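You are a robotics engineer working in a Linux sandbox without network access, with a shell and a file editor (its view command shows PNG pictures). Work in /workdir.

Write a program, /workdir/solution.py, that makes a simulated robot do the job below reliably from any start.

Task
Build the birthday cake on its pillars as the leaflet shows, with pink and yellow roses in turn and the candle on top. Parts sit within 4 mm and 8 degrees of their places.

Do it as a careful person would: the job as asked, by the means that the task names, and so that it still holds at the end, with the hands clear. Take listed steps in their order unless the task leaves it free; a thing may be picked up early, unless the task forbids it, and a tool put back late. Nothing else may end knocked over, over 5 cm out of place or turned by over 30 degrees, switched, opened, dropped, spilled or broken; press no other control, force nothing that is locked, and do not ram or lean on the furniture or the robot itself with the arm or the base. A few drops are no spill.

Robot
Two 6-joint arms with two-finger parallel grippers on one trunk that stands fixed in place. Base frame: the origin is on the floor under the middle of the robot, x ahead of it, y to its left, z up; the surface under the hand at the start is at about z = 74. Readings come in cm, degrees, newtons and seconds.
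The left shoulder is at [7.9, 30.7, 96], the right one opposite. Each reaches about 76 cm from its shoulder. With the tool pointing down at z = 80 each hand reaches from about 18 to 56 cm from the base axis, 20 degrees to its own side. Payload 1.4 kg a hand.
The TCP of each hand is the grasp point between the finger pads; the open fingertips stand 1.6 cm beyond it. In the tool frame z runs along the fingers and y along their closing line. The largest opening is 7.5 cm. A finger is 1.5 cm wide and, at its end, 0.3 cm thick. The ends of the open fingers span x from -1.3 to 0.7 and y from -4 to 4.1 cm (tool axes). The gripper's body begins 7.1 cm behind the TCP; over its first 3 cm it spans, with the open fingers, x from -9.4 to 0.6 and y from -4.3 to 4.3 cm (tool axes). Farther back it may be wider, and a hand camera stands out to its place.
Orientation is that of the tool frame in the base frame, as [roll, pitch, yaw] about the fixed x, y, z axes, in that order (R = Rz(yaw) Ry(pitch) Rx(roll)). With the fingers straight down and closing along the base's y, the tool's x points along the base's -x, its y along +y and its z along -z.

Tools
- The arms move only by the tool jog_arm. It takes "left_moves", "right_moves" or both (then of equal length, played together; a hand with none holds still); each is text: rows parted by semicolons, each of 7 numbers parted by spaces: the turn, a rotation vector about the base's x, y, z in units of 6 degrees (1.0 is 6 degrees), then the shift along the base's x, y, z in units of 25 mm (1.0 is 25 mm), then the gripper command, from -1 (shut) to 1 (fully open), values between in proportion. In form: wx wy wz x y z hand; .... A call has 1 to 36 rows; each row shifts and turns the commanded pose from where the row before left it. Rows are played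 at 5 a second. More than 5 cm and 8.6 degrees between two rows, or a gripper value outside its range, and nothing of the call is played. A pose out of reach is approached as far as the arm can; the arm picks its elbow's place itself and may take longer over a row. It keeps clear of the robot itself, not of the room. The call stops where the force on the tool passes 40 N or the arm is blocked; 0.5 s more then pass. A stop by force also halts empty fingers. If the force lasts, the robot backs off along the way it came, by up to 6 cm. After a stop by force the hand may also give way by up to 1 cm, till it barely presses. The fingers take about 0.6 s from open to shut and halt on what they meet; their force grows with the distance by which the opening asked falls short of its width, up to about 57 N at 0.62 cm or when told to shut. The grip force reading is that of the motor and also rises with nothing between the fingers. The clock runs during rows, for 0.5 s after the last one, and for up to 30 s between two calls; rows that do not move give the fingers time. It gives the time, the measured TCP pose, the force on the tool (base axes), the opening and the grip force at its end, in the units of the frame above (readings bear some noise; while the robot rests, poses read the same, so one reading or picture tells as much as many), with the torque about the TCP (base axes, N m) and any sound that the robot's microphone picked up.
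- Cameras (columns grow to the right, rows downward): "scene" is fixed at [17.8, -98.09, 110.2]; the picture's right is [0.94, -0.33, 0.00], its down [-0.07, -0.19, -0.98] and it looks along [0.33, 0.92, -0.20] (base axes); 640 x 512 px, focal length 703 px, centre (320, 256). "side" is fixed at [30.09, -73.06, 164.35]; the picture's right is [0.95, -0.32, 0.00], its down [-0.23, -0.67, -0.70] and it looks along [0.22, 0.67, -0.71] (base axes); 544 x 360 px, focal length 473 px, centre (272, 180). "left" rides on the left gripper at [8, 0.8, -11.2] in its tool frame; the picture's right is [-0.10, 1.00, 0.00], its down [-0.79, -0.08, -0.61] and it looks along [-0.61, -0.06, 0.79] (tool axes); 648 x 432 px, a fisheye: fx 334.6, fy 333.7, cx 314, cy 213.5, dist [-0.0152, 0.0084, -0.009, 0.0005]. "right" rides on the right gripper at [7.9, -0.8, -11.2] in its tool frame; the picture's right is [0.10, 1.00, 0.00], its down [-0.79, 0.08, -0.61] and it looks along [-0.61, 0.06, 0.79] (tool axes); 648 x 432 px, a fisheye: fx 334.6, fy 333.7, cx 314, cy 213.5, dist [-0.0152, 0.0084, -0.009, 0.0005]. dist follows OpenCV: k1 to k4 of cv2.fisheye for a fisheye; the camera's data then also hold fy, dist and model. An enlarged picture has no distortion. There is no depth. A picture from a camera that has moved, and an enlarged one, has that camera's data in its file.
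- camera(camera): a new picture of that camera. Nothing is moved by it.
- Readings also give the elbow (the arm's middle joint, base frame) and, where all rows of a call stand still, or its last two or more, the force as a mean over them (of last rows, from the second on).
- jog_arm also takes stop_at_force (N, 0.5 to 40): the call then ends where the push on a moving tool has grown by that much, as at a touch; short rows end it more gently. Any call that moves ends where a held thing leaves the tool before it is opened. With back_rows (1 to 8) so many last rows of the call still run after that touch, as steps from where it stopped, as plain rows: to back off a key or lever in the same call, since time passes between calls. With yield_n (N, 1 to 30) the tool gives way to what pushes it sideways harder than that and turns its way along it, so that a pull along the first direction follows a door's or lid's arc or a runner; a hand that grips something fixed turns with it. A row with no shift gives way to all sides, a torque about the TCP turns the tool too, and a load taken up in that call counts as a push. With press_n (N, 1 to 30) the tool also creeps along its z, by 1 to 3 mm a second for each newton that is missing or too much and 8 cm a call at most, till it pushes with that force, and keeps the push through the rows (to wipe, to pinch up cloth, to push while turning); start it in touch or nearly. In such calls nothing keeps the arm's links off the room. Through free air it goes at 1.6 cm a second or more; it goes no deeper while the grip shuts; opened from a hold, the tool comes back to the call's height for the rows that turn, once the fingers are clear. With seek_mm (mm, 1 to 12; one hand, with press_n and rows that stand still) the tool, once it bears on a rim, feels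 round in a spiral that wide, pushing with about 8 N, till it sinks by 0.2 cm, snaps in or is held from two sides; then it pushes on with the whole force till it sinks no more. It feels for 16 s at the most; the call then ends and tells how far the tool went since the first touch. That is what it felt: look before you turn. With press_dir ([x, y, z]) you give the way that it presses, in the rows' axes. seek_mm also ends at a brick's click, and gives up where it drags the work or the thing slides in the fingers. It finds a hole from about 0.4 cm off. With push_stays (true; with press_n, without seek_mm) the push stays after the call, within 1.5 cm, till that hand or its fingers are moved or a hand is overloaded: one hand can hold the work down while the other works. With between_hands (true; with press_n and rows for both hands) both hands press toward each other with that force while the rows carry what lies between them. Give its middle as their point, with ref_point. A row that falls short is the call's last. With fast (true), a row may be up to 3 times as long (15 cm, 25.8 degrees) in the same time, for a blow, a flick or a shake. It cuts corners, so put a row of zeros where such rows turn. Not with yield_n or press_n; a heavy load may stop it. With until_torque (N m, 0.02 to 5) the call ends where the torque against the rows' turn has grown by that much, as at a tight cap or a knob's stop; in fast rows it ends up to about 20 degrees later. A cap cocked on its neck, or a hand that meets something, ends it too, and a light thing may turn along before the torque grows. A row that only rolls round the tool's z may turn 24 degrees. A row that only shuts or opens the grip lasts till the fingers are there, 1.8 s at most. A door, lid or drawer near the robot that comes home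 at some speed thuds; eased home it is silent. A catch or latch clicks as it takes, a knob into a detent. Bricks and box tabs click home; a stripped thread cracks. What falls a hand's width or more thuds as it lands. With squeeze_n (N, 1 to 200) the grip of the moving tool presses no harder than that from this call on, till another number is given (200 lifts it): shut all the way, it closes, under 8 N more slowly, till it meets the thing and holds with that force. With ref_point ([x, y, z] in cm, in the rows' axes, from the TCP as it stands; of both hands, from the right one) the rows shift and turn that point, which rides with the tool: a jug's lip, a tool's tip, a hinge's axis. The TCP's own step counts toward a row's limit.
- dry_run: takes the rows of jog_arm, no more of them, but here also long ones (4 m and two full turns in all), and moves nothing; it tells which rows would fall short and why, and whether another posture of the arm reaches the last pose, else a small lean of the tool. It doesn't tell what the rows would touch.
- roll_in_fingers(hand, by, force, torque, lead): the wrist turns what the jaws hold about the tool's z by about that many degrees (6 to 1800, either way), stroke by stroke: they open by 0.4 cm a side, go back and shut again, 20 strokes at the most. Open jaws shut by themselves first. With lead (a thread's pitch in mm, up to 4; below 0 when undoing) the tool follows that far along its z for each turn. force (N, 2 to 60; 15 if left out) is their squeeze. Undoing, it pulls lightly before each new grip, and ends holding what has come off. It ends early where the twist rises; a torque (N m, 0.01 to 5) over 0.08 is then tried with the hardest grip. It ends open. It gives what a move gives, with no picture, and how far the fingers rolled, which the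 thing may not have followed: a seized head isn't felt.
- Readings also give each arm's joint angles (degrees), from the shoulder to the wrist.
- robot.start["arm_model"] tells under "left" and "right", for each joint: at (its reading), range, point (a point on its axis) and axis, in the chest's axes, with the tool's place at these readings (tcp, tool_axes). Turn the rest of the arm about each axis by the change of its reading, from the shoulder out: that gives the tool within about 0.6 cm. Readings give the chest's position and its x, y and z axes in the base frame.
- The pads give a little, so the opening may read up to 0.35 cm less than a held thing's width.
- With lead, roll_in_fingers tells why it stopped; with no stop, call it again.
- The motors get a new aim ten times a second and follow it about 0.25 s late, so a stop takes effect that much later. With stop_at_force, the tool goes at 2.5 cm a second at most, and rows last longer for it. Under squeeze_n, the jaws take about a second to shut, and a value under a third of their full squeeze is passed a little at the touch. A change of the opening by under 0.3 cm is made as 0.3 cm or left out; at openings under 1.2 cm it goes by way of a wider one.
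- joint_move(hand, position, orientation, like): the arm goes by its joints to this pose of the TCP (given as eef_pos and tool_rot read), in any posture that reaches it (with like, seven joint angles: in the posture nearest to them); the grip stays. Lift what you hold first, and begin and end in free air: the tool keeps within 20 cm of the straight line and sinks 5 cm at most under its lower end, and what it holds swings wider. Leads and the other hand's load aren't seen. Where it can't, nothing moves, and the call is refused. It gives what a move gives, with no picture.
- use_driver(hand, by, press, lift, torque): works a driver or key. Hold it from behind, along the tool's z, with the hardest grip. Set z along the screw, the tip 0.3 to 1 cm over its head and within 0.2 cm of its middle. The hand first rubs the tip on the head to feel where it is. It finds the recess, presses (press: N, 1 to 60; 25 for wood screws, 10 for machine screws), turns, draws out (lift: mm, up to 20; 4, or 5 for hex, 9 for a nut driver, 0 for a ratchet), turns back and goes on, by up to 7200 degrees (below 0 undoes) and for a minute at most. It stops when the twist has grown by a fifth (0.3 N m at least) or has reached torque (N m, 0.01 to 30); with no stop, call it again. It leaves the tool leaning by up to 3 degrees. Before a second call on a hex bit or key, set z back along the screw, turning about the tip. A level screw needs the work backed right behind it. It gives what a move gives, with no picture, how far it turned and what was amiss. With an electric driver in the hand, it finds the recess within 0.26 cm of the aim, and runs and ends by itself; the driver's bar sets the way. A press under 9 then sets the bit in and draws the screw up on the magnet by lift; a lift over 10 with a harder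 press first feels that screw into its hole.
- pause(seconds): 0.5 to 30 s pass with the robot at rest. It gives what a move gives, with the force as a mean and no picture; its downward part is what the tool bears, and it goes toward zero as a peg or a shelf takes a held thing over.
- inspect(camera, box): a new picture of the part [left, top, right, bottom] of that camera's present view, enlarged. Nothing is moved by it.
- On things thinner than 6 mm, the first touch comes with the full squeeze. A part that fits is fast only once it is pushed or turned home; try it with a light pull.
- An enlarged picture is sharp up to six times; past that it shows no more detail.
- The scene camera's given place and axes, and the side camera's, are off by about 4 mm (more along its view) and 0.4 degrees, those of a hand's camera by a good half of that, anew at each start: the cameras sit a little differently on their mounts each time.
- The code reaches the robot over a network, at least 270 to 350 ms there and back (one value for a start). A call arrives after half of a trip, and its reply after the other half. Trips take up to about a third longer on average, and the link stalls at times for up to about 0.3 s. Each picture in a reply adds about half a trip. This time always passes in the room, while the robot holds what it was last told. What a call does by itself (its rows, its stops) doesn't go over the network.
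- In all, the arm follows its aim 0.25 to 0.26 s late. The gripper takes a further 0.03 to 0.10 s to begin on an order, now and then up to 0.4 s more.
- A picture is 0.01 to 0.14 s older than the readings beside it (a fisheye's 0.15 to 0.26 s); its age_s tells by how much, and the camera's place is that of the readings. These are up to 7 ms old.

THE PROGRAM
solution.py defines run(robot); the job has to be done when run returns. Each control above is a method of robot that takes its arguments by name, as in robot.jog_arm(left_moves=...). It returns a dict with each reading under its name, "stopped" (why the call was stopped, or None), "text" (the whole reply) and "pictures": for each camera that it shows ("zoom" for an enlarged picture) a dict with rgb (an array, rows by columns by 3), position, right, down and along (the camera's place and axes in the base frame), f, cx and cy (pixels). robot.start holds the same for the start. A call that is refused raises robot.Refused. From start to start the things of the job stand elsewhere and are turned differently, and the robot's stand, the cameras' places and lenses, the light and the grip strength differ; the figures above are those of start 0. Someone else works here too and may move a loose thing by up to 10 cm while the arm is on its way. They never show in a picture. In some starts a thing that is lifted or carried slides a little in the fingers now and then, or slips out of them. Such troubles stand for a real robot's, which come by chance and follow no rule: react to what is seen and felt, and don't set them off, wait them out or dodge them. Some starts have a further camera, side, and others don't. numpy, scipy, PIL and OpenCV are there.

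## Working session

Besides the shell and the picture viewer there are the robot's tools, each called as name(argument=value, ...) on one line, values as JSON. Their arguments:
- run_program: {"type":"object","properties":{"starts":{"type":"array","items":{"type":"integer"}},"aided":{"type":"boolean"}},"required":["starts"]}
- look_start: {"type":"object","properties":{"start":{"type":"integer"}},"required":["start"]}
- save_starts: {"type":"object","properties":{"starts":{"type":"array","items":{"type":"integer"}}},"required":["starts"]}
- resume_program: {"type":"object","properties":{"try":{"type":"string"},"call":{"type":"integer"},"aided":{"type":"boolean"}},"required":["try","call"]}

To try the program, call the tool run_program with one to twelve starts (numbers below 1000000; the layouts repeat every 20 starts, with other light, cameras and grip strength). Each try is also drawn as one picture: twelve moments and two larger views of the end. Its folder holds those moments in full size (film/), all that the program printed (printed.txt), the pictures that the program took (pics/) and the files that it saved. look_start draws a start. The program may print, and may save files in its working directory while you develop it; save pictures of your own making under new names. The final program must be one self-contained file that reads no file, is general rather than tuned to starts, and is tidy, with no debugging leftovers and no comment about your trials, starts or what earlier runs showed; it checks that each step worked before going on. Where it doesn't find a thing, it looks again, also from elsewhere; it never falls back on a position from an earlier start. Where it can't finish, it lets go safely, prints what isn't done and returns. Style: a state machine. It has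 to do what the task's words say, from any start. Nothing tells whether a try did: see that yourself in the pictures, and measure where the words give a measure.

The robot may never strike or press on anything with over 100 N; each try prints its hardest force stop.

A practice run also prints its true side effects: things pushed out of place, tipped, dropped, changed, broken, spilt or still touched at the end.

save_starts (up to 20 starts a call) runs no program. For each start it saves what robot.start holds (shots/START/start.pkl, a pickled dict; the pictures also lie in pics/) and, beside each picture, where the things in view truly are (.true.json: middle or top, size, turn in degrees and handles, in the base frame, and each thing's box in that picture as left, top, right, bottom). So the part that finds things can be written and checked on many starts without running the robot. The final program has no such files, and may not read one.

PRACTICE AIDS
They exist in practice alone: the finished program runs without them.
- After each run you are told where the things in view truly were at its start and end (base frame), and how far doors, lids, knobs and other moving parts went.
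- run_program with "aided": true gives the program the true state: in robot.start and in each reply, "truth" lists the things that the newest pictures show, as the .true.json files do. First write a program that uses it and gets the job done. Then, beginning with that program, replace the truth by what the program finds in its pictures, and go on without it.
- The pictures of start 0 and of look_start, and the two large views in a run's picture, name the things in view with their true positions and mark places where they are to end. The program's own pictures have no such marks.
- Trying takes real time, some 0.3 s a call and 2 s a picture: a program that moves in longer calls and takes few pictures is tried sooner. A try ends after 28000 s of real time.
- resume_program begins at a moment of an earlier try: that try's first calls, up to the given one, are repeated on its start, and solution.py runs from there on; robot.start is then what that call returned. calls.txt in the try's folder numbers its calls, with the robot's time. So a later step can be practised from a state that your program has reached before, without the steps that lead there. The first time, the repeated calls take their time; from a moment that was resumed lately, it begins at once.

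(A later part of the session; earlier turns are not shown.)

```bash
cd /workdir && cat src/10_geometry.py src/20_vision.py
```

```text
"""Builds the birthday cake in the leaflet's order: pillars, pink roses, yellow roses, plate, top tier, candle.

The arms' readings are too rough for the pegs, so each grasp and each insertion is steered by sight:
solid models of the kit are fitted to the outlines in the pictures, which tells where the hands, the
held part and its seat truly are. Lengths are in cm; poses are 4 x 4 matrices in the base frame.
"""
import itertools
from collections import namedtuple

import cv2
import numpy as np
from scipy.spatial import ConvexHull
from scipy.spatial.transform import Rotation

UP = np.array([0.0, 0.0, 1.0])
norm = np.linalg.norm


# ---------------------------------------------------------------- poses

def unit(v):
    return v / np.maximum(norm(v, axis=-1, keepdims=True), 1e-9)


def turn(vector):
    return Rotation.from_rotvec(vector).as_matrix()


def turn_vector(matrix):
    return Rotation.from_matrix(matrix).as_rotvec()


def yawed(degrees):
    return turn(np.radians(degrees) * UP)


def heading(vector):
    return np.degrees(np.arctan2(vector[1], vector[0]))


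def wrapped(angle, period=360.0):
    return (angle + period / 2) % period - period / 2


def pose(position=(0, 0, 0), axes=None):
    T = np.eye(4)
    T[:3, 3] = position
    if axes is not None:
        T[:3, :3] = axes
    return T


def inverse(T):
    return pose(-T[:3, 3] @ T[:3, :3], T[:3, :3].T)


def carried(T, points):
    return np.asarray(points, float) @ T[:3, :3].T + T[:3, 3]


def shifted(T, by):
    return pose(T[:3, 3] + by, T[:3, :3])


def line_between(A, B):
    """Poses on the straight way from A to B, about a centimetre apart."""
    shift, spin = B[:3, 3] - A[:3, 3], turn_vector(B[:3, :3] @ A[:3, :3].T)
    shares = np.linspace(0, 1, int(norm(shift) + 15 * norm(spin)) + 2)
    return np.array([pose(A[:3, 3] + s * shift, turn(s * spin) @ A[:3, :3]) for s in shares])


def swing(a, b):
    """The smallest turn that takes direction a to direction b."""
    axis = np.cross(a, b)
    return turn(unit(axis) * np.arctan2(norm(axis), a @ b))


def lean(T):
    """Degrees between a pose's z axis and the vertical."""
    return np.degrees(np.arccos(np.clip(T[2, 2], -1, 1)))


class Frame:
    """A pose, which may ride on another frame."""

    def __init__(self, local=None, parent=None):
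        self.local = pose() if local is None else local
        self.parent = parent

    @property
    def T(self):
        return self.local if self.parent is None else self.parent.T @ self.local

    @T.setter
    def T(self, T):
        self.local = T if self.parent is None else inverse(self.parent.T) @ T

    @property
    def position(self):
        return self.T[:3, 3]

    def attach(self, parent):
        T = self.T
        self.parent = parent
        self.T = T

    def rides_on(self, frame):
        return self is frame or (self.parent is not None and self.parent.rides_on(frame))


# ---------------------------------------------------------------- solid models

# Each colour as log brightness, log(red / green) and log(green / blue). Only the steps from one colour
# to the next are looked for, which a camera's exposure and colour cast leave alone.
COLOURS = {
    "white": (0.0, 0.0, 0.0), "cream": (-0.1, 0.015, 0.06), "wood": (-0.5, 0.15, 0.25),
    "blue": (-0.5, -0.18, -0.17), "wax": (-0.55, -0.34, -0.29), "pink": (-0.3, 0.26, -0.1),
    "rose": (-0.45, 0.48, -0.17), "yellow": (-0.45, 0.14, 0.75), "silver": (-0.3, 0.0, 0.0),
    "hole": (-1.15, 0.18, 0.38), "pink hole": (-1.15, 0.36, -0.12), "shade": (-0.55, 0.0, 0.0),
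    "black": (-1.3, 0.0, 0.0),
}
COLOUR_NAMES = list(COLOURS)
COLOUR_TABLE = np.array(list(COLOURS.values()))


class Solid:
    """A convex piece of one colour. slack is how far its real outline may stray; None keeps it out of fits."""

    def __init__(self, points, colour, slack=0.01):
        points = np.asarray(points, float)
        hull = ConvexHull(points)
        self.colour, self.slack = COLOUR_NAMES.index(colour), slack
        self.points = points[hull.vertices]
        self.centre = (points.min(0) + points.max(0)) / 2
        self.radius = norm(points - self.centre, axis=1).max()
        self.planes = np.unique(hull.equations.round(6), axis=0)
        ends, faces = [], []
        for face, neighbours in enumerate(hull.neighbors):
            for corner, other in enumerate(neighbours):
                pair = hull.equations[[face, other]]
                if face < other and np.abs(pair[0] - pair[1]).max() > 1e-5:
                    a, b = points[np.delete(hull.simplices[face], corner)]
                    cuts = np.linspace(a, b, int(norm(b - a) / 1.5) + 2)
                    ends += list(zip(cuts, cuts[1:]))
                    faces += [pair] * (len(cuts) - 1)
        self.edges, self.edge_faces = np.array(ends), np.array(faces)

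    def outline(self, eye):
        """The edges that bound the piece as seen from eye."""
        facing = self.edge_faces @ np.append(eye, 1) > 0
        return self.edges[facing[:, 0] != facing[:, 1]]

    def hit(self, eye, rays):
        """How far each ray from eye runs before it enters the piece; infinite where it misses."""
        rate = rays @ self.planes[:, :3].T
        reach = -(self.planes @ np.append(eye, 1)) / np.where(np.abs(rate) < 1e-9, 1e-9, rate)
        enter = np.where(rate < -1e-9, reach, -np.inf).max(1)
        leave = np.where(rate < -1e-9, np.inf, reach).min(1)
        return np.where((enter < leave) & (enter > 0), enter, np.inf)

    def distance(self, points):
        """A lower bound of each point's distance from the piece; negative inside."""
        return (points @ self.planes[:, :3].T + self.planes[:, 3]).max(-1)


def block(x, y, z, colour, slack=0.01):
    return Solid(list(itertools.product(x, y, z)), colour, slack)


def lathe(profile, colour, slack=0.01, at=(0, 0)):
    """A convex solid of revolution from (radius, height) pairs."""
    sides = 24 + 4 * int(max(r for r, _ in profile))
    angles = np.arange(sides) * 2 * np.pi / sides
    return Solid([(at[0] + r * np.cos(a), at[1] + r * np.sin(a), z) for r, z in profile for a in angles], colour, slack)


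def hole(radius, z, at=(0, 0), colour="hole"):
    return lathe([(radius, z), (radius, z + 0.004)], colour, 0.005, at)


def on_ring(radius, degrees):
    return [radius * yawed(a)[:2, 0] for a in degrees]


class Body(Frame):
    def __init__(self, name, solids, local=None, parent=None):
        super().__init__(local, parent)
        self.name, self.solids = name, solids


TABLE = 74.0

# The board's frame lies in the middle of its top, with x across it toward the pillar racks.
ROSE_SLOTS = [(-10, side * y, 2.0) for side in (1, -1) for y in (16, 22.5, 29)]
PILLAR_SLOTS = [(10, side * y, 3.0) for side in (1, -1) for y in (23, 29)]
CANDLE_SLOT = (0, -29, 2.0)
PLATE_STAND = (0, 22, 1.2)
BOARD_THICKNESS = 0.8

# The cake's frame lies in the middle of its top; each part's frame lies at its foot.
CAKE_HEIGHT = 7.2
PILLAR_HOLES = on_ring(3.394, range(45, 360, 90))
ROSE_HOLES = on_ring(6.3, range(30, 360, 60))


def board_solids():
    solids = [block((-14, 14), (-33, 33), (-BOARD_THICKNESS - 0.1, -0.03), "blue", 0.04),
              block((-1.3, 1.3), (-30.3, -27.7), (0, 2), "wood", 0.02),
              lathe([(2, 0), (2, PLATE_STAND[2])], "wood", 0.02, PLATE_STAND)]
    for side in (1, -1):
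        solids.append(block((-11.3, -8.7), (side * 14.7, side * 30.3), (0, 2), "wood", 0.02))
        solids.append(block((8.7, 11.3), (side * 21.7, side * 30.3), (0, 3), "wood", 0.02))
    solids += [hole(0.38, slot[2], slot) for slot in ROSE_SLOTS + [CANDLE_SLOT]]
    return solids + [hole(0.68, slot[2], slot) for slot in PILLAR_SLOTS]


def cake_solids():
    return ([lathe([(10, -7.2), (10, -6.2)], "silver", None), lathe([(8, -6.2), (8, 0)], "cream", 0.04),
             lathe([(8.3, -6.2), (8.5, -5.85), (8.3, -5.5)], "pink", None),
             lathe([(8.1, -0.5), (8.25, -0.27), (8.1, -0.05)], "pink", 0.08)]
            + [hole(0.65, 0, at) for at in PILLAR_HOLES] + [hole(0.35, 0, at) for at in ROSE_HOLES])


def pillar_solids():
    return [lathe([(0.4, 0), (0.6, 0.45), (0.6, 6.2)], "white"), lathe([(0.84, 6.2), (0.84, 6.5)], "white"),
            lathe([(0.79, 6.5), (0.79, 10.2)], "white", 0.025), lathe([(0.84, 10.2), (0.84, 10.5)], "white"),
            lathe([(0.3, 10.5), (0.3, 10.9), (0.15, 11.3)], "white")]


def rose_solids(colour):
    return [lathe([(0.12, 0), (0.3, 0.4), (0.3, 1.6)], "white"), lathe([(0.74, 1.6), (1.05, 2.0)], colour, 0.04),
            lathe([(1.13, 2.0), (1.13, 2.77)], colour, 0.05), lathe([(0.84, 2.77), (0.84, 3.0)], colour, 0.05),
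            lathe([(0.5, 3.0), (0.5, 3.2)], colour, 0.05)]


def plate_solids():
    return ([lathe([(4.7, 0), (4.7, 0.4)], "white", 0.08), lathe([(0.6, 0.4), (0.6, 2.7), (0.35, 3.1)], "white")]
            + [hole(0.39, 0.4, at, "shade") for at in PILLAR_HOLES])


def tier_solids():
    beads = [lathe([(0.26, 4.45), (0.26, 4.65), (0.12, 4.78)], "cream", None, at) for at in on_ring(2.6, range(0, 360, 10))]
    return [lathe([(2.8, 0), (2.8, 4.5)], "pink", 0.085), hole(0.35, 4.5, colour="pink hole")] + beads


def candle_solids():
    return [lathe([(0.12, 0), (0.3, 0.4), (0.3, 1.4)], "white"), lathe([(0.8, 1.4), (0.8, 2.0)], "white"),
            lathe([(0.6, 2.0), (0.6, 5.7), (0.2, 6.2)], "wax")]


# A finger in the tool frame, from its tip back: z, least x, inner y and outer y (both from the pad).
FINGER = [(1.5, -0.8, 0.0, 0.24), (-1.0, -2.7, 0.05, 0.75), (-5.0, -6.2, 0.3, 2.35), (-6.1, -9.4, 0.4, 2.35)]
FINGER_BACK = 0.65
FINGERTIP = np.array([0.7, 0.0, 1.6])
FULL_OPENING = 7.5


def gripper_blocks(opening):
    """The fingers, the gripper's body, the wrist and the camera on its stalk, each by its 2 x 2 x 2 corners."""
    blocks = [[[[(x, side * (opening / 2 + y), z) for y in (inner, outer)] for x in (front, FINGER_BACK)]
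               for z, front, inner, outer in pair] for side in (1, -1) for pair in zip(FINGER, FINGER[1:])]
    half = max(4.3, opening / 2 + 2.35)
    for spans in (((-9.4, 0.6), (-half, half), (-6.3, -7.1)), ((-9.4, 0.6), (-4.3, 4.3), (-7.1, -10.1)),
                  ((-8, -1), (-3.5, 3.5), (-10.1, -22)), ((-1, 10.5), (-2.2, 2.2), (-11.3, -13.5))):
        blocks.append(list(itertools.product(*spans)))
    return [np.reshape(corners, (2, 2, 2, 3)) for corners in blocks]


def gripper_solids(opening):
    return [Solid(corners.reshape(8, 3), "black", None) for corners in gripper_blocks(opening)]


def gripper_points(opening):
    """Points all over the gripper's surface, closest together on the fingers."""
    points = []
    for corners in gripper_blocks(opening):
        spacing = 0.45 if corners[..., 2].max() > -2 else 1.2
        shares = [np.linspace(0, 1, int(norm(np.diff(corners, axis=k), axis=-1).max() / spacing) + 2) for k in range(3)]
        grid = np.einsum("ia,jb,kc,abcd->ijkd", *(np.c_[1 - s, s] for s in shares), corners)
        skin = np.ones(grid.shape[:3], bool)
        skin[1:-1, 1:-1, 1:-1] = False
        points.append(grid[skin])
    return np.vstack(points)


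def finger_face_solids(opening):
    """The fingers' narrow sides, which face the hand's camera."""
    return [Solid([(x, side * (opening / 2 + y), z) for z, _, inner, outer in pair for y in (inner, outer)
                   for x in (FINGER_BACK - 0.01, FINGER_BACK)], "black")
            for side in (1, -1) for pair in zip(FINGER, FINGER[1:])]


# ---------------------------------------------------------------- pictures

class View:
    """A picture, with the frame of the camera that took it."""

    def __init__(self, picture, camera):
        self.picture, self.camera = picture, camera
        self.rgb = np.asarray(picture["rgb"], np.float32)
        self.size = np.array(self.rgb.shape[1::-1])
        self.f = picture["f"]
        self.smooth = cv2.GaussianBlur(self.rgb, (0, 0), 0.8)
        self.layers = {}

    def project(self, points):
        x, y, z = np.moveaxis(carried(inverse(self.camera.T), points), -1, 0)
        p = self.picture
        if p.get("model") == "fisheye":
            r = np.hypot(x, y) + 1e-9
            angle = np.arctan2(r, z)
            inner = np.minimum(angle, 1.2)
            scale = angle * (1 + sum(k * inner ** (2 * i + 2) for i, k in enumerate(p["dist"]))) / r
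        else:
            scale = 1 / np.maximum(z, 0.05)
        return np.stack([p["cx"] - 0.5 + self.f * x * scale, p["cy"] - 0.5 + p.get("fy", self.f) * y * scale], -1)

    def slope(self, points):
        """How the pixel of each point moves with the point (N x 2 x 3)."""
        return np.stack([self.project(points + step) - self.project(points - step) for step in np.eye(3) * 0.01], -1) / 0.02

    def shows(self, pixels, margin=5):
        inside = np.all((pixels > margin) & (pixels < self.size - 1 - margin), -1)
        if self.picture.get("model") == "fisheye":
            inside &= norm(pixels - (self.picture["cx"], self.picture["cy"]), axis=-1) < 0.99 * self.f
        return inside

    def colours(self, pixels, blur):
        """The picture, blurred, at these pixels (N x M x 2), in the terms of COLOURS."""
        if blur not in self.layers:
            r, g, b = cv2.split(np.log(cv2.GaussianBlur(self.rgb, (0, 0), blur) + 8))
            self.layers[blur] = cv2.merge([(r + g + b) / 3, r - g, g - b])
        return sampled(self.layers[blur], pixels)


def sampled(image, pixels):
    return cv2.remap(image, pixels.astype(np.float32), None, cv2.INTER_LINEAR, borderMode=cv2.BORDER_REPLICATE)


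def first_hits(eye, targets, bodies):
    """For the rays from eye through the targets: the distance, body index and colour of what each meets first."""
    rays = unit(targets - eye)
    depth, owner, colour = np.full(len(rays), np.inf), np.full(len(rays), -1), np.full(len(rays), -1)
    for index, body in enumerate(bodies):
        back = inverse(body.T)
        origin, local = carried(back, eye), rays @ back[:3, :3].T
        for solid in body.solids:
            to_centre = solid.centre - origin
            near = np.flatnonzero((local @ to_centre) ** 2 > to_centre @ to_centre - solid.radius ** 2)
            if len(near):
                reach = solid.hit(origin, local[near])
                nearer = reach < depth[near]
                near = near[nearer]
                depth[near], owner[near], colour[near] = reach[nearer], index, solid.colour
    return depth, owner, colour


class Outline:
    """Points along the visible outlines of some bodies in a view, with the colour step to expect at each."""

    SPACING = 5.0

    def __init__(self, view, bodies, world, whole=False):
        """whole is for an outline that is to be tried elsewhere: it keeps the points outside the picture."""
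        self.view, self.bodies, self.whole = view, bodies, whole
        # Past the kit lies the wooden table, or else something pale: the leaflet or a wall.
        self.backdrops = ("wood", "blue", "cream") if whole else ("wood", "white")
        eye = view.camera.position
        edges, tags = [np.zeros((0, 2, 3))], [np.zeros((0, 6))]
        for index, body in enumerate(bodies):
            T = body.T
            origin = carried(inverse(T), eye)
            for solid in body.solids:
                if solid.slack is not None:
                    edges.append(carried(T, solid.outline(origin)))
                    tags.append(np.tile([index, solid.colour, solid.slack, *carried(T, solid.points.mean(0))],
                                        (len(edges[-1]), 1)))
        edges, tags = np.concatenate(edges), np.concatenate(tags)
        ends = view.project(edges)
        lengths = norm(ends[:, 1] - ends[:, 0], axis=1) * view.shows(ends, -1000 if whole else -100).all(1)
        total = np.cumsum(lengths)
        marks = np.arange(self.SPACING / 2, lengths.sum() - 1e-6, self.SPACING)
        on = np.searchsorted(total, marks)
        edges, tags = edges[on], tags[on]
        along = edges[:, 0] - edges[:, 1]
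        points = edges[:, 1] + along * ((total[on] - marks) / lengths[on])[:, None]
        outward = unit(np.cross(along, points - eye))
        outward *= np.sign(np.sum(outward * (points - tags[:, 3:]), 1))[:, None]
        pixels, slope = view.project(points), view.slope(points)
        normals = unit(np.einsum("nij,nj->ni", slope, along))[:, ::-1] * (1, -1)
        gain = np.einsum("ni,nij,nj->n", normals, slope, outward)
        normals *= np.sign(gain)[:, None]
        gain = np.maximum(np.abs(gain), 1e-3)

        everything = bodies + [body for body in world if body not in bodies]
        aside = outward * (2.0 / gain)[:, None]
        _, inner_owner, inner = first_hits(eye, points - aside, everything)
        depth, outer_owner, outer = first_hits(eye, points + aside, everything)
        owner = tags[:, 0].astype(int)
        open_sight = first_hits(eye, points + 0.02 * outward, everything)[0] > norm(points - eye, axis=1) - 0.3
        keep = ((view.shows(pixels) | whole) & open_sight & (inner_owner == owner) & (inner == tags[:, 1])
                & (outer != inner) & ((outer_owner == owner) | (depth > norm(points - eye, axis=1) - 1.5))
                & (outer != COLOUR_NAMES.index("silver")) & (outer != COLOUR_NAMES.index("black")))
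        self.points, self.pixels, self.normals, self.slope = points, pixels, normals, slope
        self.owner, self.slack, self.inner, self.outer = owner, tags[:, 2] * gain, inner, outer
        self.select(keep)

    def select(self, which):
        for name in ("points", "pixels", "normals", "slope", "owner", "slack", "inner", "outer"):
            setattr(self, name, getattr(self, name)[which])
        self.steps = [COLOUR_TABLE[self.inner] - COLOUR_TABLE[np.where(self.outer < 0, COLOUR_NAMES.index(name), self.outer)]
                      for name in self.backdrops]

    def thin(self, most):
        self.select(slice(None, None, len(self) // most + 1))

    def __len__(self):
        return len(self.points)

    def match(self, seen):
        """How well the colour steps seen (N x M x 3) agree with those expected, from 0 to 1."""
        # Shading upsets brightness, so it counts only at holes, and either way where the hues are alike.
        dark = (self.inner >= COLOUR_NAMES.index("hole"))[:, None]
        weights = np.where(dark, (1, 0.1, 0.1), (0.01, 1, 1)).astype(np.float32)
        contrast = 0.0 if self.whole else seen[..., 0] ** 2 / (seen[..., 0] ** 2 + 0.005)
        best = 0
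        for step in np.float32(self.steps):
            size = np.sum(weights * step ** 2, 1)[:, None]
            misses = (seen - step[:, None]) ** 2
            best = np.maximum(best, (size - np.einsum("nmc,nc->nm", misses, weights)) / (size + 0.002))
            best = np.maximum(best, 0.7 * contrast * (size < 0.01) * np.exp(-(misses[..., 1] + misses[..., 2]) / 0.03))
        return best

    def agreement(self, pixels, scale):
        """match() with the points moved to other pixels (N x M x 2), judged over about scale pixels."""
        across = scale * self.normals[:, None]
        seen = self.view.colours(pixels - across, scale / 2) - self.view.colours(pixels + across, scale / 2)
        return np.where(self.view.shows(pixels, 0), self.match(seen), 0.15)

    def edges(self, reach):
        """Candidate edges along each point's normal: their offsets in pixels and their merits (both N x M)."""
        offsets = np.arange(-reach - 1, reach + 1.1, 0.5)
        line = self.pixels[:, None] + offsets[:, None] * self.normals[:, None]
        tangent = self.normals[:, None, ::-1] * (1, -1)
        profile = np.mean([sampled(self.view.smooth, line + k * tangent) for k in (-1.5, 0, 1.5)], 0)
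        change = profile[:, 2:] - profile[:, :-2]
        sharp = norm(change - 0.5 * change.mean(2, keepdims=True), axis=2)
        before, here, after = sharp[:, :-2], np.ascontiguousarray(sharp[:, 1:-1]), sharp[:, 2:]
        peak = (here >= before) & (here > after)
        fitting = self.agreement(line[:, 2:-2], 3.0)
        # White before something pale has no colour step, but a clear edge there still tells a little.
        fitting = np.maximum(fitting, 0.15 * (self.inner == COLOUR_NAMES.index("white"))[:, None] * (here > 2.5))
        merit = peak * fitting * here / (cv2.dilate(here, np.ones((1, 11), np.uint8)) + 0.7)
        return offsets[2:-2] + peak * 0.25 * (after - before) / np.maximum(2 * here - before - after, 1e-6), merit

    def motion(self, free):
        """How each point's pixel moves with the free frame's parameters (N x 2 x K)."""
        sense = np.array([body.rides_on(free.frame) for body in self.bodies], float)[self.owner]
        sense -= self.view.camera.rides_on(free.frame)
        arms = self.points - carried(free.frame.T, free.pivot)
        moves = np.cross(free.basis[None, :, :3], arms[:, None]) + free.basis[None, :, 3:]
        return np.einsum("n,nij,nkj->nik", sense, self.slope, moves)


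class Free:
    """Lets a fit move a frame: by about so many cm and degrees, along and about some axes through a pivot."""

    def __init__(self, frame, cm, degrees, pivot=(0, 0, 0), axes=None):
        self.frame, self.pivot = frame, pivot
        axes = np.eye(3) if axes is None else axes
        spread = np.r_[np.radians(degrees) * np.ones(3), cm * np.ones(3)]
        self.basis = (np.kron(np.eye(2), axes.T) * spread[:, None])[spread > 0]
        self.spent = np.zeros(len(self.basis))

    def move(self, amounts):
        twist, T = amounts @ self.basis, self.frame.T
        pivot, R = carried(T, self.pivot), turn(twist[:3])
        self.frame.T = pose(pivot - R @ pivot + twist[3:], R) @ T
        self.spent += amounts


def search(views, bodies, world, free):
    """Moves one frame to where the outlines agree best with the views: trial poses, from coarse to fine."""
    dice = np.random.default_rng(0)
    spread = np.eye(len(free.spent))
    for _ in range(2):
        outlines = [o for o in (Outline(view, bodies, world) for view in views) if len(o)]
        motions = [o.motion(free) for o in outlines]
        across = [np.einsum("ni,nik->nk", o.normals, m) for o, m in zip(outlines, motions)]
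        count = sum(np.count_nonzero(np.abs(a).sum(1)) for a in across)
        if count < 8:
            return
        stiffness = sum(a.T @ a for a in across) / count
        best = np.zeros(len(free.spent))
        for _ in range(4):
            scale = 3.0 * 2 ** np.clip(np.round(np.log2(np.sqrt(np.trace(stiffness @ spread)) / 5 + 1e-9)), 0, 3)
            trials = np.vstack([best, dice.multivariate_normal(best, spread, 300)])
            scores = sum(o.agreement(o.pixels[:, None] + np.swapaxes(m @ trials.T, 1, 2), scale).sum(0)
                         for o, m in zip(outlines, motions)) / count
            strayed = norm(trials + free.spent, axis=1)
            leaders = trials[np.argsort(0.003 * strayed ** 2 + np.maximum(strayed - 3.5, 0) - scores)[:20]]
            spread = 0.25 * spread + 0.75 * np.atleast_2d(np.cov(leaders.T))
            best = leaders[0]
        free.move(best)


def refine(views, bodies, world, frees):
    """Fits the free frames together to the edges in the views, to a fraction of a pixel."""
    cuts = np.cumsum([0] + [len(free.spent) for free in frees])
    for widths in ((5, 4, 3, 2), (2.5, 2, 1.5, 1.2), (1.2, 1, 1)):
        outlines = [o for o in (Outline(view, bodies, world) for view in views) if len(o)]
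        if not outlines:
            return
        J = np.vstack([np.hstack([np.einsum("ni,nik->nk", o.normals, o.motion(free)) for free in frees]) for o in outlines])
        offsets, merit = (np.vstack(part) for part in zip(*(o.edges(10) for o in outlines)))
        slack = np.concatenate([o.slack for o in outlines])
        spent = np.concatenate([free.spent for free in frees])
        step, rows = np.zeros(len(spent)), np.arange(len(J))
        for width in widths:
            likely = merit * np.exp(-0.5 * (offsets - (J @ step)[:, None]) ** 2 / (width ** 2 + 2 * slack[:, None] ** 2))
            chosen = likely.argmax(1)
            weights = 0.3 * likely[rows, chosen] / (0.25 * width ** 2 + slack ** 2)
            step = np.linalg.solve(J.T @ (J * weights[:, None]) + np.eye(len(spent)),
                                   J.T @ (weights * offsets[rows, chosen]) - spent)
        for free, a, b in zip(frees, cuts, cuts[1:]):
            free.move(step[a:b])


def support(views, bodies, world):
    """The share of the bodies' outlines that the views bear out, and the number of points that it rests on."""
    found = []
    for outline in (Outline(view, bodies, world) for view in views):
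        if len(outline):
            offsets, merit = outline.edges(8)
            found += list(np.any((merit > 0.2) & (np.abs(offsets) < 1.2 + 1.5 * outline.slack[:, None]), 1))
    return (np.mean(found) if found else 0.0), len(found)


def sweep(views, body, world, poses, shifts, count=4):
    """Tries the body in each pose, moved by each shift; returns the likeliest few that differ, best first."""
    before, trials = body.T, []
    grain = np.sort(norm(shifts - shifts[0], axis=1))[min(1, len(shifts) - 1)]
    others = [other for other in world if not other.rides_on(body)]
    for T in poses:
        body.T = T
        scores = np.zeros(len(shifts))
        for outline in (Outline(view, [body], [], whole=True) for view in views):
            if len(outline):
                view = outline.view
                outline.thin(100)
                eye = view.camera.position
                scale = 3.0 * 2 ** np.clip(np.round(np.log2(grain * view.f / norm(T[:3, 3] - eye) / 5 + 1e-9)), 0, 3)
                score = outline.agreement(view.project(outline.points[:, None] + shifts), scale).mean(0)
                if others:
                    middles = outline.points.mean(0) + shifts
                    score[first_hits(eye, middles, others)[0] < norm(middles - eye, axis=1) - 1] = 0.15
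                scores += score
        trials += [(scores[i], shifted(T, shifts[i])) for i in np.argsort(-scores)[:10 * count]]
    body.T = before
    best = []
    for _, T in sorted(trials, key=lambda trial: -trial[0]):
        if all(norm(T[:3, 3] - B[:3, 3]) > 2.5 * grain or norm(T[:3, :3] - B[:3, :3]) > 0.6 for B in best):
            best.append(T)
            if len(best) == count:
                break
    return best


def grid(half_x, half_y, step):
    xs, ys = (np.arange(-(half // step), half // step + 1) * step for half in (half_x, half_y))
    return np.array(list(itertools.product(xs, ys, [0.0])))
```

```bash
cd /workdir && cat src/30_arms.py src/90_dev.py; cat tools/bench.py tools/margins.py tools/forces.py; ls runs | tail -20
```

```text
# ---------------------------------------------------------------- cameras and arms

class Trouble(Exception):
    """Something did not work out."""


def camera_pose(picture):
    axes = np.array([picture["right"], picture["down"], picture["along"]]).T
    return pose(picture["position"], Rotation.from_matrix(axes).as_matrix())


class Camera(Frame):
    def __init__(self, robot, name, hand=None):
        super().__init__(parent=hand)
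        self.robot, self.name = robot, name
        self.T = camera_pose(robot.start["pictures"][name])
        self.first = View(robot.start["pictures"][name], self)

    def wide(self):
        return View(self.robot.camera(camera=self.name)["pictures"][self.name], self)

    def close(self, point, radius):
        """An enlarged view of what lies within about radius of the point."""
        size = self.first.size
        half = np.clip(radius * self.first.f / norm(point - self.position), size[0] / 12, size[1] / 2 - 1)
        middle = np.clip(self.first.project(point), half / 2, size - half / 2)
        box = np.r_[np.maximum(middle - half, 0), np.minimum(middle + half, size)]
        return View(self.robot.inspect(camera=self.name, box=[int(v) for v in box])["pictures"]["zoom"], self)


def tool_axes(bearing, tilt):
    """The tool with level closing line, its fingers tilted out of the vertical toward the bearing."""
    return yawed(bearing) @ turn((0, -np.radians(tilt), 0)) @ np.diag([-1.0, 1.0, -1.0])


def tool_bearing(T):
    return heading(np.cross(T[:3, 1], UP))


class Arm:
    """One arm. hand is where its tool truly is: the reading, corrected by what the last look found."""

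    JOINTS = [0, 1, 3, 4, 5, 6]
    STRAIGHTEST_ELBOW = 20.0

    def __init__(self, robot, name):
        self.robot, self.name = robot, name
        self.side = 1 if name == "left" else -1
        self.hand = Body(name + " hand", [])
        self.shift_error, self.turn_error = np.zeros(3), np.eye(3)
        self.opening, self.width = FULL_OPENING, -1.0
        self.take_readings(robot.start)
        self.camera = Camera(robot, name, self.hand)
        model = robot.start["arm_model"][name]
        chest = pose(robot.start["chest position"], np.array(robot.start["chest axes"]).T)
        self.zero, self.limits, points, axes = (np.array(model[key], float)[self.JOINTS]
                                                for key in ("at", "range", "point", "axis"))
        self.limits[2, 0] = self.STRAIGHTEST_ELBOW
        self.joint_points, self.joint_axes = carried(chest, points), axes @ chest[:3, :3].T
        self.zero_tool = chest @ pose(model["tcp"], np.array(model["tool_axes"]).T)

    def take_readings(self, reply):
        def value(key):
            return np.array(reply[f"{self.name}_{key}"], float)

        self.reading = pose(value("eef_pos"), Rotation.from_euler("xyz", value("tool_rot"), degrees=True).as_matrix())
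        self.force = value("contact_force")
        if abs(value("gripper_width") - self.width) > 0.05:
            self.hand.solids = gripper_solids(value("gripper_width"))
        self.width = float(value("gripper_width"))
        self.hand.T = pose(self.reading[:3, 3] + self.shift_error, self.reading[:3, :3] @ self.turn_error)

    def learn_error(self):
        self.shift_error = self.hand.position - self.reading[:3, 3]
        self.turn_error = self.reading[:3, :3].T @ self.hand.T[:3, :3]

    def jog(self, shift=(0, 0, 0), pace=2.5, spin=(0, 0, 0), rest=1, **options):
        """Shifts the hand in a straight line, pace cm a row, while turning it by spin (degrees)."""
        count = int(np.clip(np.ceil(max(norm(shift) / pace, norm(spin) / 5)), 1, 36 - rest))
        steps = [np.r_[np.divide(spin, 6), np.divide(shift, 2.5)] / count] * count + [np.zeros(6)] * rest
        grip = 2 * self.opening / FULL_OPENING - 1
        rows = "; ".join(" ".join(f"{v:.5f}" for v in (*step, grip)) for step in steps)
        reply = self.robot.jog_arm(**{self.name + "_moves": rows}, **options)
        self.take_readings(reply)
        if reply["stopped"]:
            raise Trouble(f"the {self.name} arm stopped: {reply['stopped']}")

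    def go(self, goal, pace=2.5, **options):
        """Sends the hand to a true pose. It gets a second try, as the first may only take a push off the joints."""
        for _ in range(2):
            spin = np.degrees(turn_vector(goal[:3, :3] @ self.hand.T[:3, :3].T))
            self.jog(goal[:3, 3] - self.hand.position, pace, spin, **options)
            if norm(self.force) > 10:
                self.jog(self.hand.position - goal[:3, 3])
                raise Trouble(f"the {self.name} hand met something")
            if norm(goal[:3, 3] - self.hand.position) < 0.8:
                return
        raise Trouble(f"the {self.name} hand did not get to its place")

    def steer(self, goal, within, point=(0, 0, 0)):
        """Moves a short way to a true pose, and works off what the joints' friction leaves at a point of the hand."""
        self.go(goal, 0.5)
        for gain in (0.6, 0.4, 0.3, 0.5, 0.3, 0.5):
            miss = carried(goal, point) - carried(self.hand.T, point)
            if norm(miss * (1, 1, 0.5)) < within or self.bears_down():
                return
            self.jog(gain * miss)

    def bears_down(self):
        return self.force[2] > 4

    def open(self, opening):
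        self.opening = min(opening, FULL_OPENING)
        self.jog()

    def shut(self, squeeze):
        """Shuts the fingers and waits until they stand still."""
        self.opening = 0.0
        for _ in range(6):
            before = self.width
            self.jog(rest=2, squeeze_n=squeeze)
            if before - self.width < 0.1:
                return

    def bearing_to(self, point):
        return heading(point - self.joint_points[0])

    def strain(self, goals):
        """For each tool pose, a cost that grows toward the joints' limits and is infinite out of reach."""
        angles = np.tile([20.0, 40, 75, 25, 90, 0], (len(goals), 1))
        for _ in range(25):
            R, p, axes, points = np.eye(3)[None], np.zeros((len(goals), 3)), [], []
            for point, axis, angle in zip(self.joint_points, self.joint_axes, np.radians(angles - self.zero).T):
                points.append(R @ point + p)
                R = R @ turn(angle[:, None] * axis)
                axes.append(R @ axis)
                p = points[-1] - R @ point
            tcp = R @ self.zero_tool[:3, 3] + p
            miss = np.c_[goals[:, :3, 3] - self.shift_error - tcp, 20 * turn_vector(
                goals[:, :3, :3] @ np.swapaxes(R @ self.zero_tool[:3, :3] @ self.turn_error, 1, 2))]
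            J = np.stack([np.c_[np.cross(a, tcp - q), 20 * a] for a, q in zip(axes, points)], 1)
            step = np.linalg.solve(J @ np.swapaxes(J, 1, 2) + np.eye(6), J @ miss[..., None])[..., 0]
            angles = np.clip(angles + np.clip(np.degrees(step), -20, 20), *self.limits.T)
        room = np.minimum(angles - self.limits[:, 0], self.limits[:, 1] - angles)
        cost = 3 * np.exp(-room / (5, 5, 9, 5, 5, 5)).sum(1)
        return np.where(norm(miss, axis=1) < 0.1, cost, np.inf)


def gaps(points, bodies):
    """For sets of points (K x N x 3), each set's distance from each body, up to 3 cm (K x bodies)."""
    found = np.full((len(points), len(bodies)), 3.0)
    sets = np.repeat(np.arange(len(points)), points.shape[1])
    points = points.reshape(-1, 3)
    for column, body in zip(found.T, bodies):
        corners = carried(body.T, np.vstack([solid.points for solid in body.solids]))
        near = np.flatnonzero(np.all((points > corners.min(0) - 3) & (points < corners.max(0) + 3), 1))
        local = carried(inverse(body.T), points[near])
        for solid in body.solids:
            close = norm(local - solid.centre, axis=1) < solid.radius + 3
            if solid.radius > 0.5 and close.any():
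                np.minimum.at(column, sets[near[close]], solid.distance(local[close]))
    return found


def placed_at(poses, points):
    return points @ np.swapaxes(poses[:, :3, :3], 1, 2) + poses[:, None, :3, 3]


def crowding(poses, points, bodies):
    """For each pose of some points, a cost that grows as they near the bodies, and steeply once they touch."""
    gap = gaps(placed_at(poses, points), bodies)
    return np.sum(np.exp(-np.maximum(gap, 0) / 0.4) + 0.1 * (3 - gap) / 3 + 10 * np.maximum(-gap, 0), 1)


# ---- development hooks (never part of the final file)
import pickle, time, traceback, base64, zlib, io
_LOG = open("log.txt", "w"); _N = [0]; _TRUTH = []; _T = [0]; _CALL = [0]; _SAVED = {}
np.set_printoptions(suppress=True, linewidth=200, precision=2)
def log(*a): print(*a, file=_LOG, flush=True)
def overlay(view, bodies, world, k=1.0):
    im = cv2.resize(view.rgb.astype(np.uint8), None, fx=k, fy=k, interpolation=cv2.INTER_CUBIC)
    o = Outline(view, bodies, world)
    if len(o):
        off, m = o.edges(8); ok = np.any((m > .2) & (np.abs(off) < 1.2 + 1.5 * o.slack[:, None]), 1)
        for p, g in zip(o.pixels, ok): cv2.circle(im, tuple(np.round(((p + .5) * k - .5) * 16).astype(int).tolist()), 16, (0, 255, 0) if g else (255, 0, 0), -1, cv2.LINE_AA, 4)
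    return im[::-1, ::-1] if view.camera.parent is not None else im
class Spy:
    def __init__(s, r): s._r = r; s.start = r.start; s.Refused = r.Refused; s._f = open("replies.pkl", "wb"); s._keep("start", {}, r.start)
    def _keep(s, name, kw, o):
        o = dict(o); o["pictures"] = {k: dict(v, rgb=cv2.imencode(".jpg", v["rgb"], [cv2.IMWRITE_JPEG_QUALITY, 97, cv2.IMWRITE_JPEG_SAMPLING_FACTOR, 0x111111])[1]) for k, v in o.get("pictures", {}).items()}
        pickle.dump((name, kw, o), s._f); s._f.flush()
    def __getattr__(s, name):
        def f(**kw):
            _CALL[0] += 1
            o = getattr(s._r, name)(**kw)
            if o.get("truth"): _TRUTH[:] = o["truth"] + _TRUTH[:25]
            if name == "jog_arm": _TRUTH[:] = []
            _T[0] = o.get("time_s", _T[0])
            if name == "jog_arm":
                extra = [l for l in o["text"].split("\n") if not l.startswith(("left", "right", "chest", "time"))]
                if extra: log("      !! text", extra)
            s._keep(name, kw, o)
            return o
        return f
class _Pick(pickle.Pickler):
    def persistent_id(s, o):
        if isinstance(o, Spy): return ("robot",)
        if isinstance(o, type) and globals().get(o.__name__) is o and o.__module__ == Spy.__module__: return ("class", o.__name__)
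        if isinstance(o, View): return ("view", {k: v for k, v in o.picture.items() if k != "rgb"}, o.rgb.shape, o.camera)
        for k, kind in KINDS.items():
            if o is kind: return ("kind", k)
            if o is kind.solids: return ("solids", k)
        if isinstance(o, Solid): return ("none",)
        if isinstance(o, Exception): return ("none",)
def thaw(blob, robot):
    class U(pickle.Unpickler):
        def persistent_load(s, p):
            return {"robot": lambda: robot, "class": lambda: globals()[p[1]], "kind": lambda: KINDS[p[1]], "solids": lambda: KINDS[p[1]].solids, "none": lambda: None,
                    "view": lambda: View(dict(p[1], rgb=np.zeros(p[2], np.uint8)), p[3])}[p[0]]()
    name, job = U(io.BytesIO(zlib.decompress(blob))).load()
    job.scene.board.solids, job.scene.cake.solids = board_solids(), cake_solids()
    for a in job.scene.arms: a.hand.solids = gripper_solids(a.width)
    return name, job
def freeze(job, name):
    b = io.BytesIO(); _Pick(b).dump((name, job)); _SAVED.setdefault(_CALL[0], zlib.compress(b.getvalue()))
    pickle.dump(_SAVED, open("states.pkl", "wb"))
def wrap(cls, name, after=None, before=None):
    old = getattr(cls, name)
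    def new(self, *a, **k):
        if before: before(self, *a, **k)
        r = old(self, *a, **k)
        if after: after(self, r, *a, **k)
        return r
    new.__name__ = name
    setattr(cls, name, new)
def truth_of(part):
    mid = carried(part.T, getattr(part, "height", -7.2) / 2 * UP)
    c = [t for t in _TRUTH if part.name.split()[-1] == t["name"].split()[-1] and "centre" in t]
    if not c: return ""
    t = min(c, key=lambda t: norm(mid - t["centre"])); return f"est-true {mid - t['centre']} tilt {t['tilt']} yaw {t['yaw']}"
def snap(tag, views, scene):
    _N[0] += 1
    ims = [overlay(v, scene.things, scene.world) for v in views]; h = max(i.shape[0] for i in ims)
    cv2.imwrite(f"o{_N[0]:03d}.jpg", np.hstack([np.pad(i, ((0, h - i.shape[0]), (0, 0), (0, 0))) for i in ims])[..., ::-1], [cv2.IMWRITE_JPEG_QUALITY, 80]); return f"o{_N[0]:03d}"
_jog = Arm.jog
def _jog2(s, shift=(0, 0, 0), *a, **k):
    p = s.hand.position
    try: _jog(s, shift, *a, **k)
    finally: log(f"      jog#{_CALL[0]} {s.name[0]} hand {s.hand.position} miss {s.hand.position - p - shift} F {s.force} w {s.width}")
Arm.jog = _jog2
wrap(Scene, "locate_hand", lambda s, r, arm, views, *a: log(f"    hand {arm.name[0]} err {arm.shift_error} {np.degrees(turn_vector(arm.turn_error))} sup %.2f %d" % support(views, s.resting(), s.world)))
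_DEPTH = [0]
wrap(Scene, "fit", lambda s, r, views, body, free: _DEPTH[0] and body.name in ("cake", "plate") and log(f"      try {body.name} {body.position} yaw {heading(body.T[:3, 0]):.1f} share {r:.2f}"))
_V = []
def _fn(s, r, views, body, free):
    _V[:] = views; log(f"    near {body.name} {body.position} lean {lean(body.T):.1f} share %.2f/%d spent {norm(free.spent):.1f}" % support(views, [body], s.world), "" if r else "UNSEEN", truth_of(body), snap("fit", views, s))
wrap(Scene, "fit_near", _fn)
wrap(Scene, "take_stock", lambda s, r, views, *a: log("    stock", len(s.things), snap("fit", views, s)))
wrap(Job, "plan", lambda s, r, part, arm: log(f"    plan {part.name} {part.position} {arm.name} cost {r[0]:.2f} bearing {tool_bearing(part.T @ r[1]):.0f} tilt {180 - lean(r[1]):.0f}"))
def _fb(s, r, views, body, poses, fr):
    _DEPTH[0] -= 1; log(f"    best {body.name} {body.position} yaw {heading(body.T[:3, 0]):.1f} lean {lean(body.T):.1f} share {r:.2f}", truth_of(body))
wrap(Scene, "fit_best", _fb, lambda *a: _DEPTH.__setitem__(0, _DEPTH[0] + 1))
def _meas(s, _):
    views = _V
    log(f"    measure off {s.part.position - s.seat[:3, 3]} lean {lean(s.part.T):.1f} yaw {heading(s.part.T[:3, 0]):.1f} local {s.part.local[:3, 3]} cake {s.scene.cake.position} {heading(s.scene.cake.T[:3, 0]):.1f}", ["%.2f/%d" % support([v], [s.part], s.scene.world) for v in views], truth_of(s.part))
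wrap(Job, "measure", _meas)
def _enter(s, n):
    freeze(s, n)
    log(f"{n.upper()} t={_T[0]} call={_CALL[0]} cpu={time.process_time():.0f}", *([s.step.name, np.round(s.step.foot, 1), s.arm.name, "bearing %.0f tilt %.0f" % (tool_bearing(s.arm.hand.T), 180 - lean(s.arm.hand.T))] if s.arm and s.step else []))
for _name in STATES:
    wrap(Job, _name, None, lambda s, n=_name: _enter(s, n))
_old_init = Trouble.__init__
def _ti(self, *a): _old_init(self, *a); log("!! TROUBLE", *a)
Trouble.__init__ = _ti
RESUME = None
def run(robot):
    if RESUME:
        name, job = thaw(base64.b64decode(RESUME), Spy(robot))
        def first():
            del job.survey
            return getattr(job, name)
        job.survey = first
    else: job = Job(Spy(robot))
    try: job.run()
    except Exception:
        log(traceback.format_exc()); print(traceback.format_exc()[-200:])
        snap("crash", [c.wide() for c in job.scene.fixed[:1] + [a.camera for a in job.scene.arms]], job.scene)
exec(open('/workdir/tools/dev.py').read())
import io,zlib,os
class _Pick(pickle.Pickler):
    def persistent_id(s, o):
        if isinstance(o, Replay): return ("robot",)
        if isinstance(o, type) and globals().get(o.__name__) is o and o.__module__ == Job.__module__: return ("class", o.__name__)
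        if isinstance(o, View): return ("view", {k: v for k, v in o.picture.items() if k != "rgb"}, tuple(o.size[::-1])+(3,), o.camera)
        for k, kind in KINDS.items():
            if o is kind: return ("kind", k)
            if o is kind.solids: return ("solids", k)
        if isinstance(o, (Solid,Exception)): return ("none",)
def freeze(x):
    b=io.BytesIO();_Pick(b).dump(x);return zlib.compress(b.getvalue())
_BS=[];_GS={}
def stub(p):
    v=View.__new__(View);v.picture=p[1];v.camera=p[3];v.size=np.array(p[2][1::-1]);v.f=p[1]['f'];return v
def thaw(blob, robot=None):
    class U(pickle.Unpickler):
        def persistent_load(s, p):
            return {"robot": lambda: robot, "class": lambda: globals()[p[1]], "kind": lambda: KINDS[p[1]], "solids": lambda: KINDS[p[1]].solids, "none": lambda: None, "view": lambda: stub(p)}[p[0]]()
    name, job = U(io.BytesIO(zlib.decompress(blob))).load()
    if not _BS: _BS.extend([board_solids(), cake_solids()])
    job.scene.board.solids, job.scene.cake.solids = _BS
    for a in job.scene.arms:
        k=round(a.width,1)
        if k not in _GS:_GS[k]=gripper_solids(k)
        a.hand.solids=_GS[k]
    return name, job
def view_of(job,rec):
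    n,kw,o=rec;cam={c.name:c for c in job.scene.fixed+[a.camera for a in job.scene.arms]}[kw['camera']]
    return View(list(decode(o)['pictures'].values())[0],cam)
def truth_near(recs,body):
    mid=carried(body.T,getattr(body,'height',-7.2)/2*UP)
    c=[t for r in recs for t in r[2].get('truth',[]) if body.name.split()[-1]==t['name'].split()[-1] and 'centre' in t]
    return min(c,key=lambda t:norm(mid-t['centre'])) if c else None
def episodes(run,names):
    rb=Replay(run);S=pickle.load(open(f'/workdir/runs/{run}/states.pkl','rb'));ks=sorted(S)
    for k,z in zip(ks,ks[1:]+[len(rb.R)-1]):
        n,job=thaw(S[k],rb)
        if n in names: yield n,job,rb,k,z
def feed(job,rec):
    if rec[0]=='jog_arm':
        for a in job.scene.arms:
            if a.name+'_moves' in rec[1]: a.take_readings(rec[2])
def pmap(f,xs):
    import multiprocessing as mp
    cv2.setNumThreads(1)
    with mp.get_context('fork').Pool(2) as p: return p.map(f,xs,1)
import re,glob,collections,sys,numpy as np
np.set_printoptions(suppress=True,linewidth=200,precision=2)
D=collections.defaultdict(list);E=collections.defaultdict(list);H=collections.defaultdict(list);N=collections.Counter()
S={'pillar':6,'rose':1.6,'plate':.8,'tier':2.7,'candle':1.4}
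for f in sorted(g for p in sys.argv[1:] for g in glob.glob(f'/workdir/runs/{p}*')):
    st=None;kind=None
    for l in open(f+'/log.txt'):
        m=re.match(r'([A-Z_]+) t=\S+ call=\S+ cpu=\S+ ?([a-z ]*)',l)
        if m: st=m[1];kind=(m[2].split() or [''])[-1];N[st]+=1
        m=re.match(r'\s+near (.+?) \[.*share ([\d.]+)/(\d+) spent ([\d.]+)',l)
        if m and 'UNSEEN' not in l: D[st,m[1].split()[-1]].append((float(m[2]),int(m[3]),float(m[4])))
        m=re.match(r'\s+measure off \[(.*?)\] lean ([\d.]+)',l)
        if m and st=='ENTER': v=np.array(m[1].split(),float);E[kind].append((np.hypot(*v[:2]),S[kind]-v[2],float(m[2]),v[0],v[1]))
        m=re.match(r'\s+hand . err.*sup ([\d.]+) (\d+)',l)
        if m:H[st].append((float(m[1]),int(m[2])))
        if 'TROUBLE' in l or 'UNSEEN' in l or l.startswith('BACK_OUT'):print(f[14:],st,l.strip()[:140])
for k,v in sorted(D.items()):
    v=np.array(v);print(*k,len(v),'share',np.percentile(v[:,0],[0,10,50]),'n',v[:,1].min(),'spent',np.percentile(v[:,2],[50,90,100]))
for k,v in E.items():
    v=np.array(v);print('enter',k,'off',np.percentile(v[:,0],[50,100]),'mean',v[:,3:].mean(0),'depth',np.percentile(v[:,1],[0,50,100]),'lean',np.percentile(v[:,2],[50,100]))
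for k,v in H.items():
    v=np.array(v);print('hand',k,np.percentile(v[:,0],[0,2,10,50]),v[:,1].min())
print(dict(N))
import re,glob,sys,numpy as np
np.set_printoptions(suppress=True,linewidth=200,precision=1)
num=lambda s:np.array(s.split(),float)
for d in sorted(glob.glob(f'/workdir/runs/{sys.argv[1]}*'),key=lambda d:int(d.split('start')[1])):
    st=None;F={};ins=[];cur=None
    for l in open(d+'/log.txt'):
        if re.match('[A-Z_]+ t=',l):
            st=l.split()[0]
            if st=='ENTER':cur=[];ins.append(cur)
        m=re.search(r'jog#.*F \[(.*?)\]',l)
        if m:
            F.setdefault(st,[]).append(num(m[1]))
            if st in('ENTER','INSERT'):cur.append(num(m[1]))
    free=np.array(F.get('CARRY',[])+F.get('ALIGN',[]))
    print(d.split('start')[1].ljust(4),'free max',np.abs(free).max(0),'appr',np.abs(F['APPROACH']).max(0),'insert xy/z',' '.join('%.0f/%.0f'%(np.linalg.norm(np.array(c)[:,:2],axis=1).max(),np.array(c)[:,2].max()) for c in ins if c))
012_start3
012_start6
013_start101
013_start102
013_start104
013_start105
013_start107
013_start17
013_start19
013_start6
014_start0
015_start105
015_start17
015_start3
016_start105
016_start17
016_start3
017_start108
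017_start109
017_start110
```

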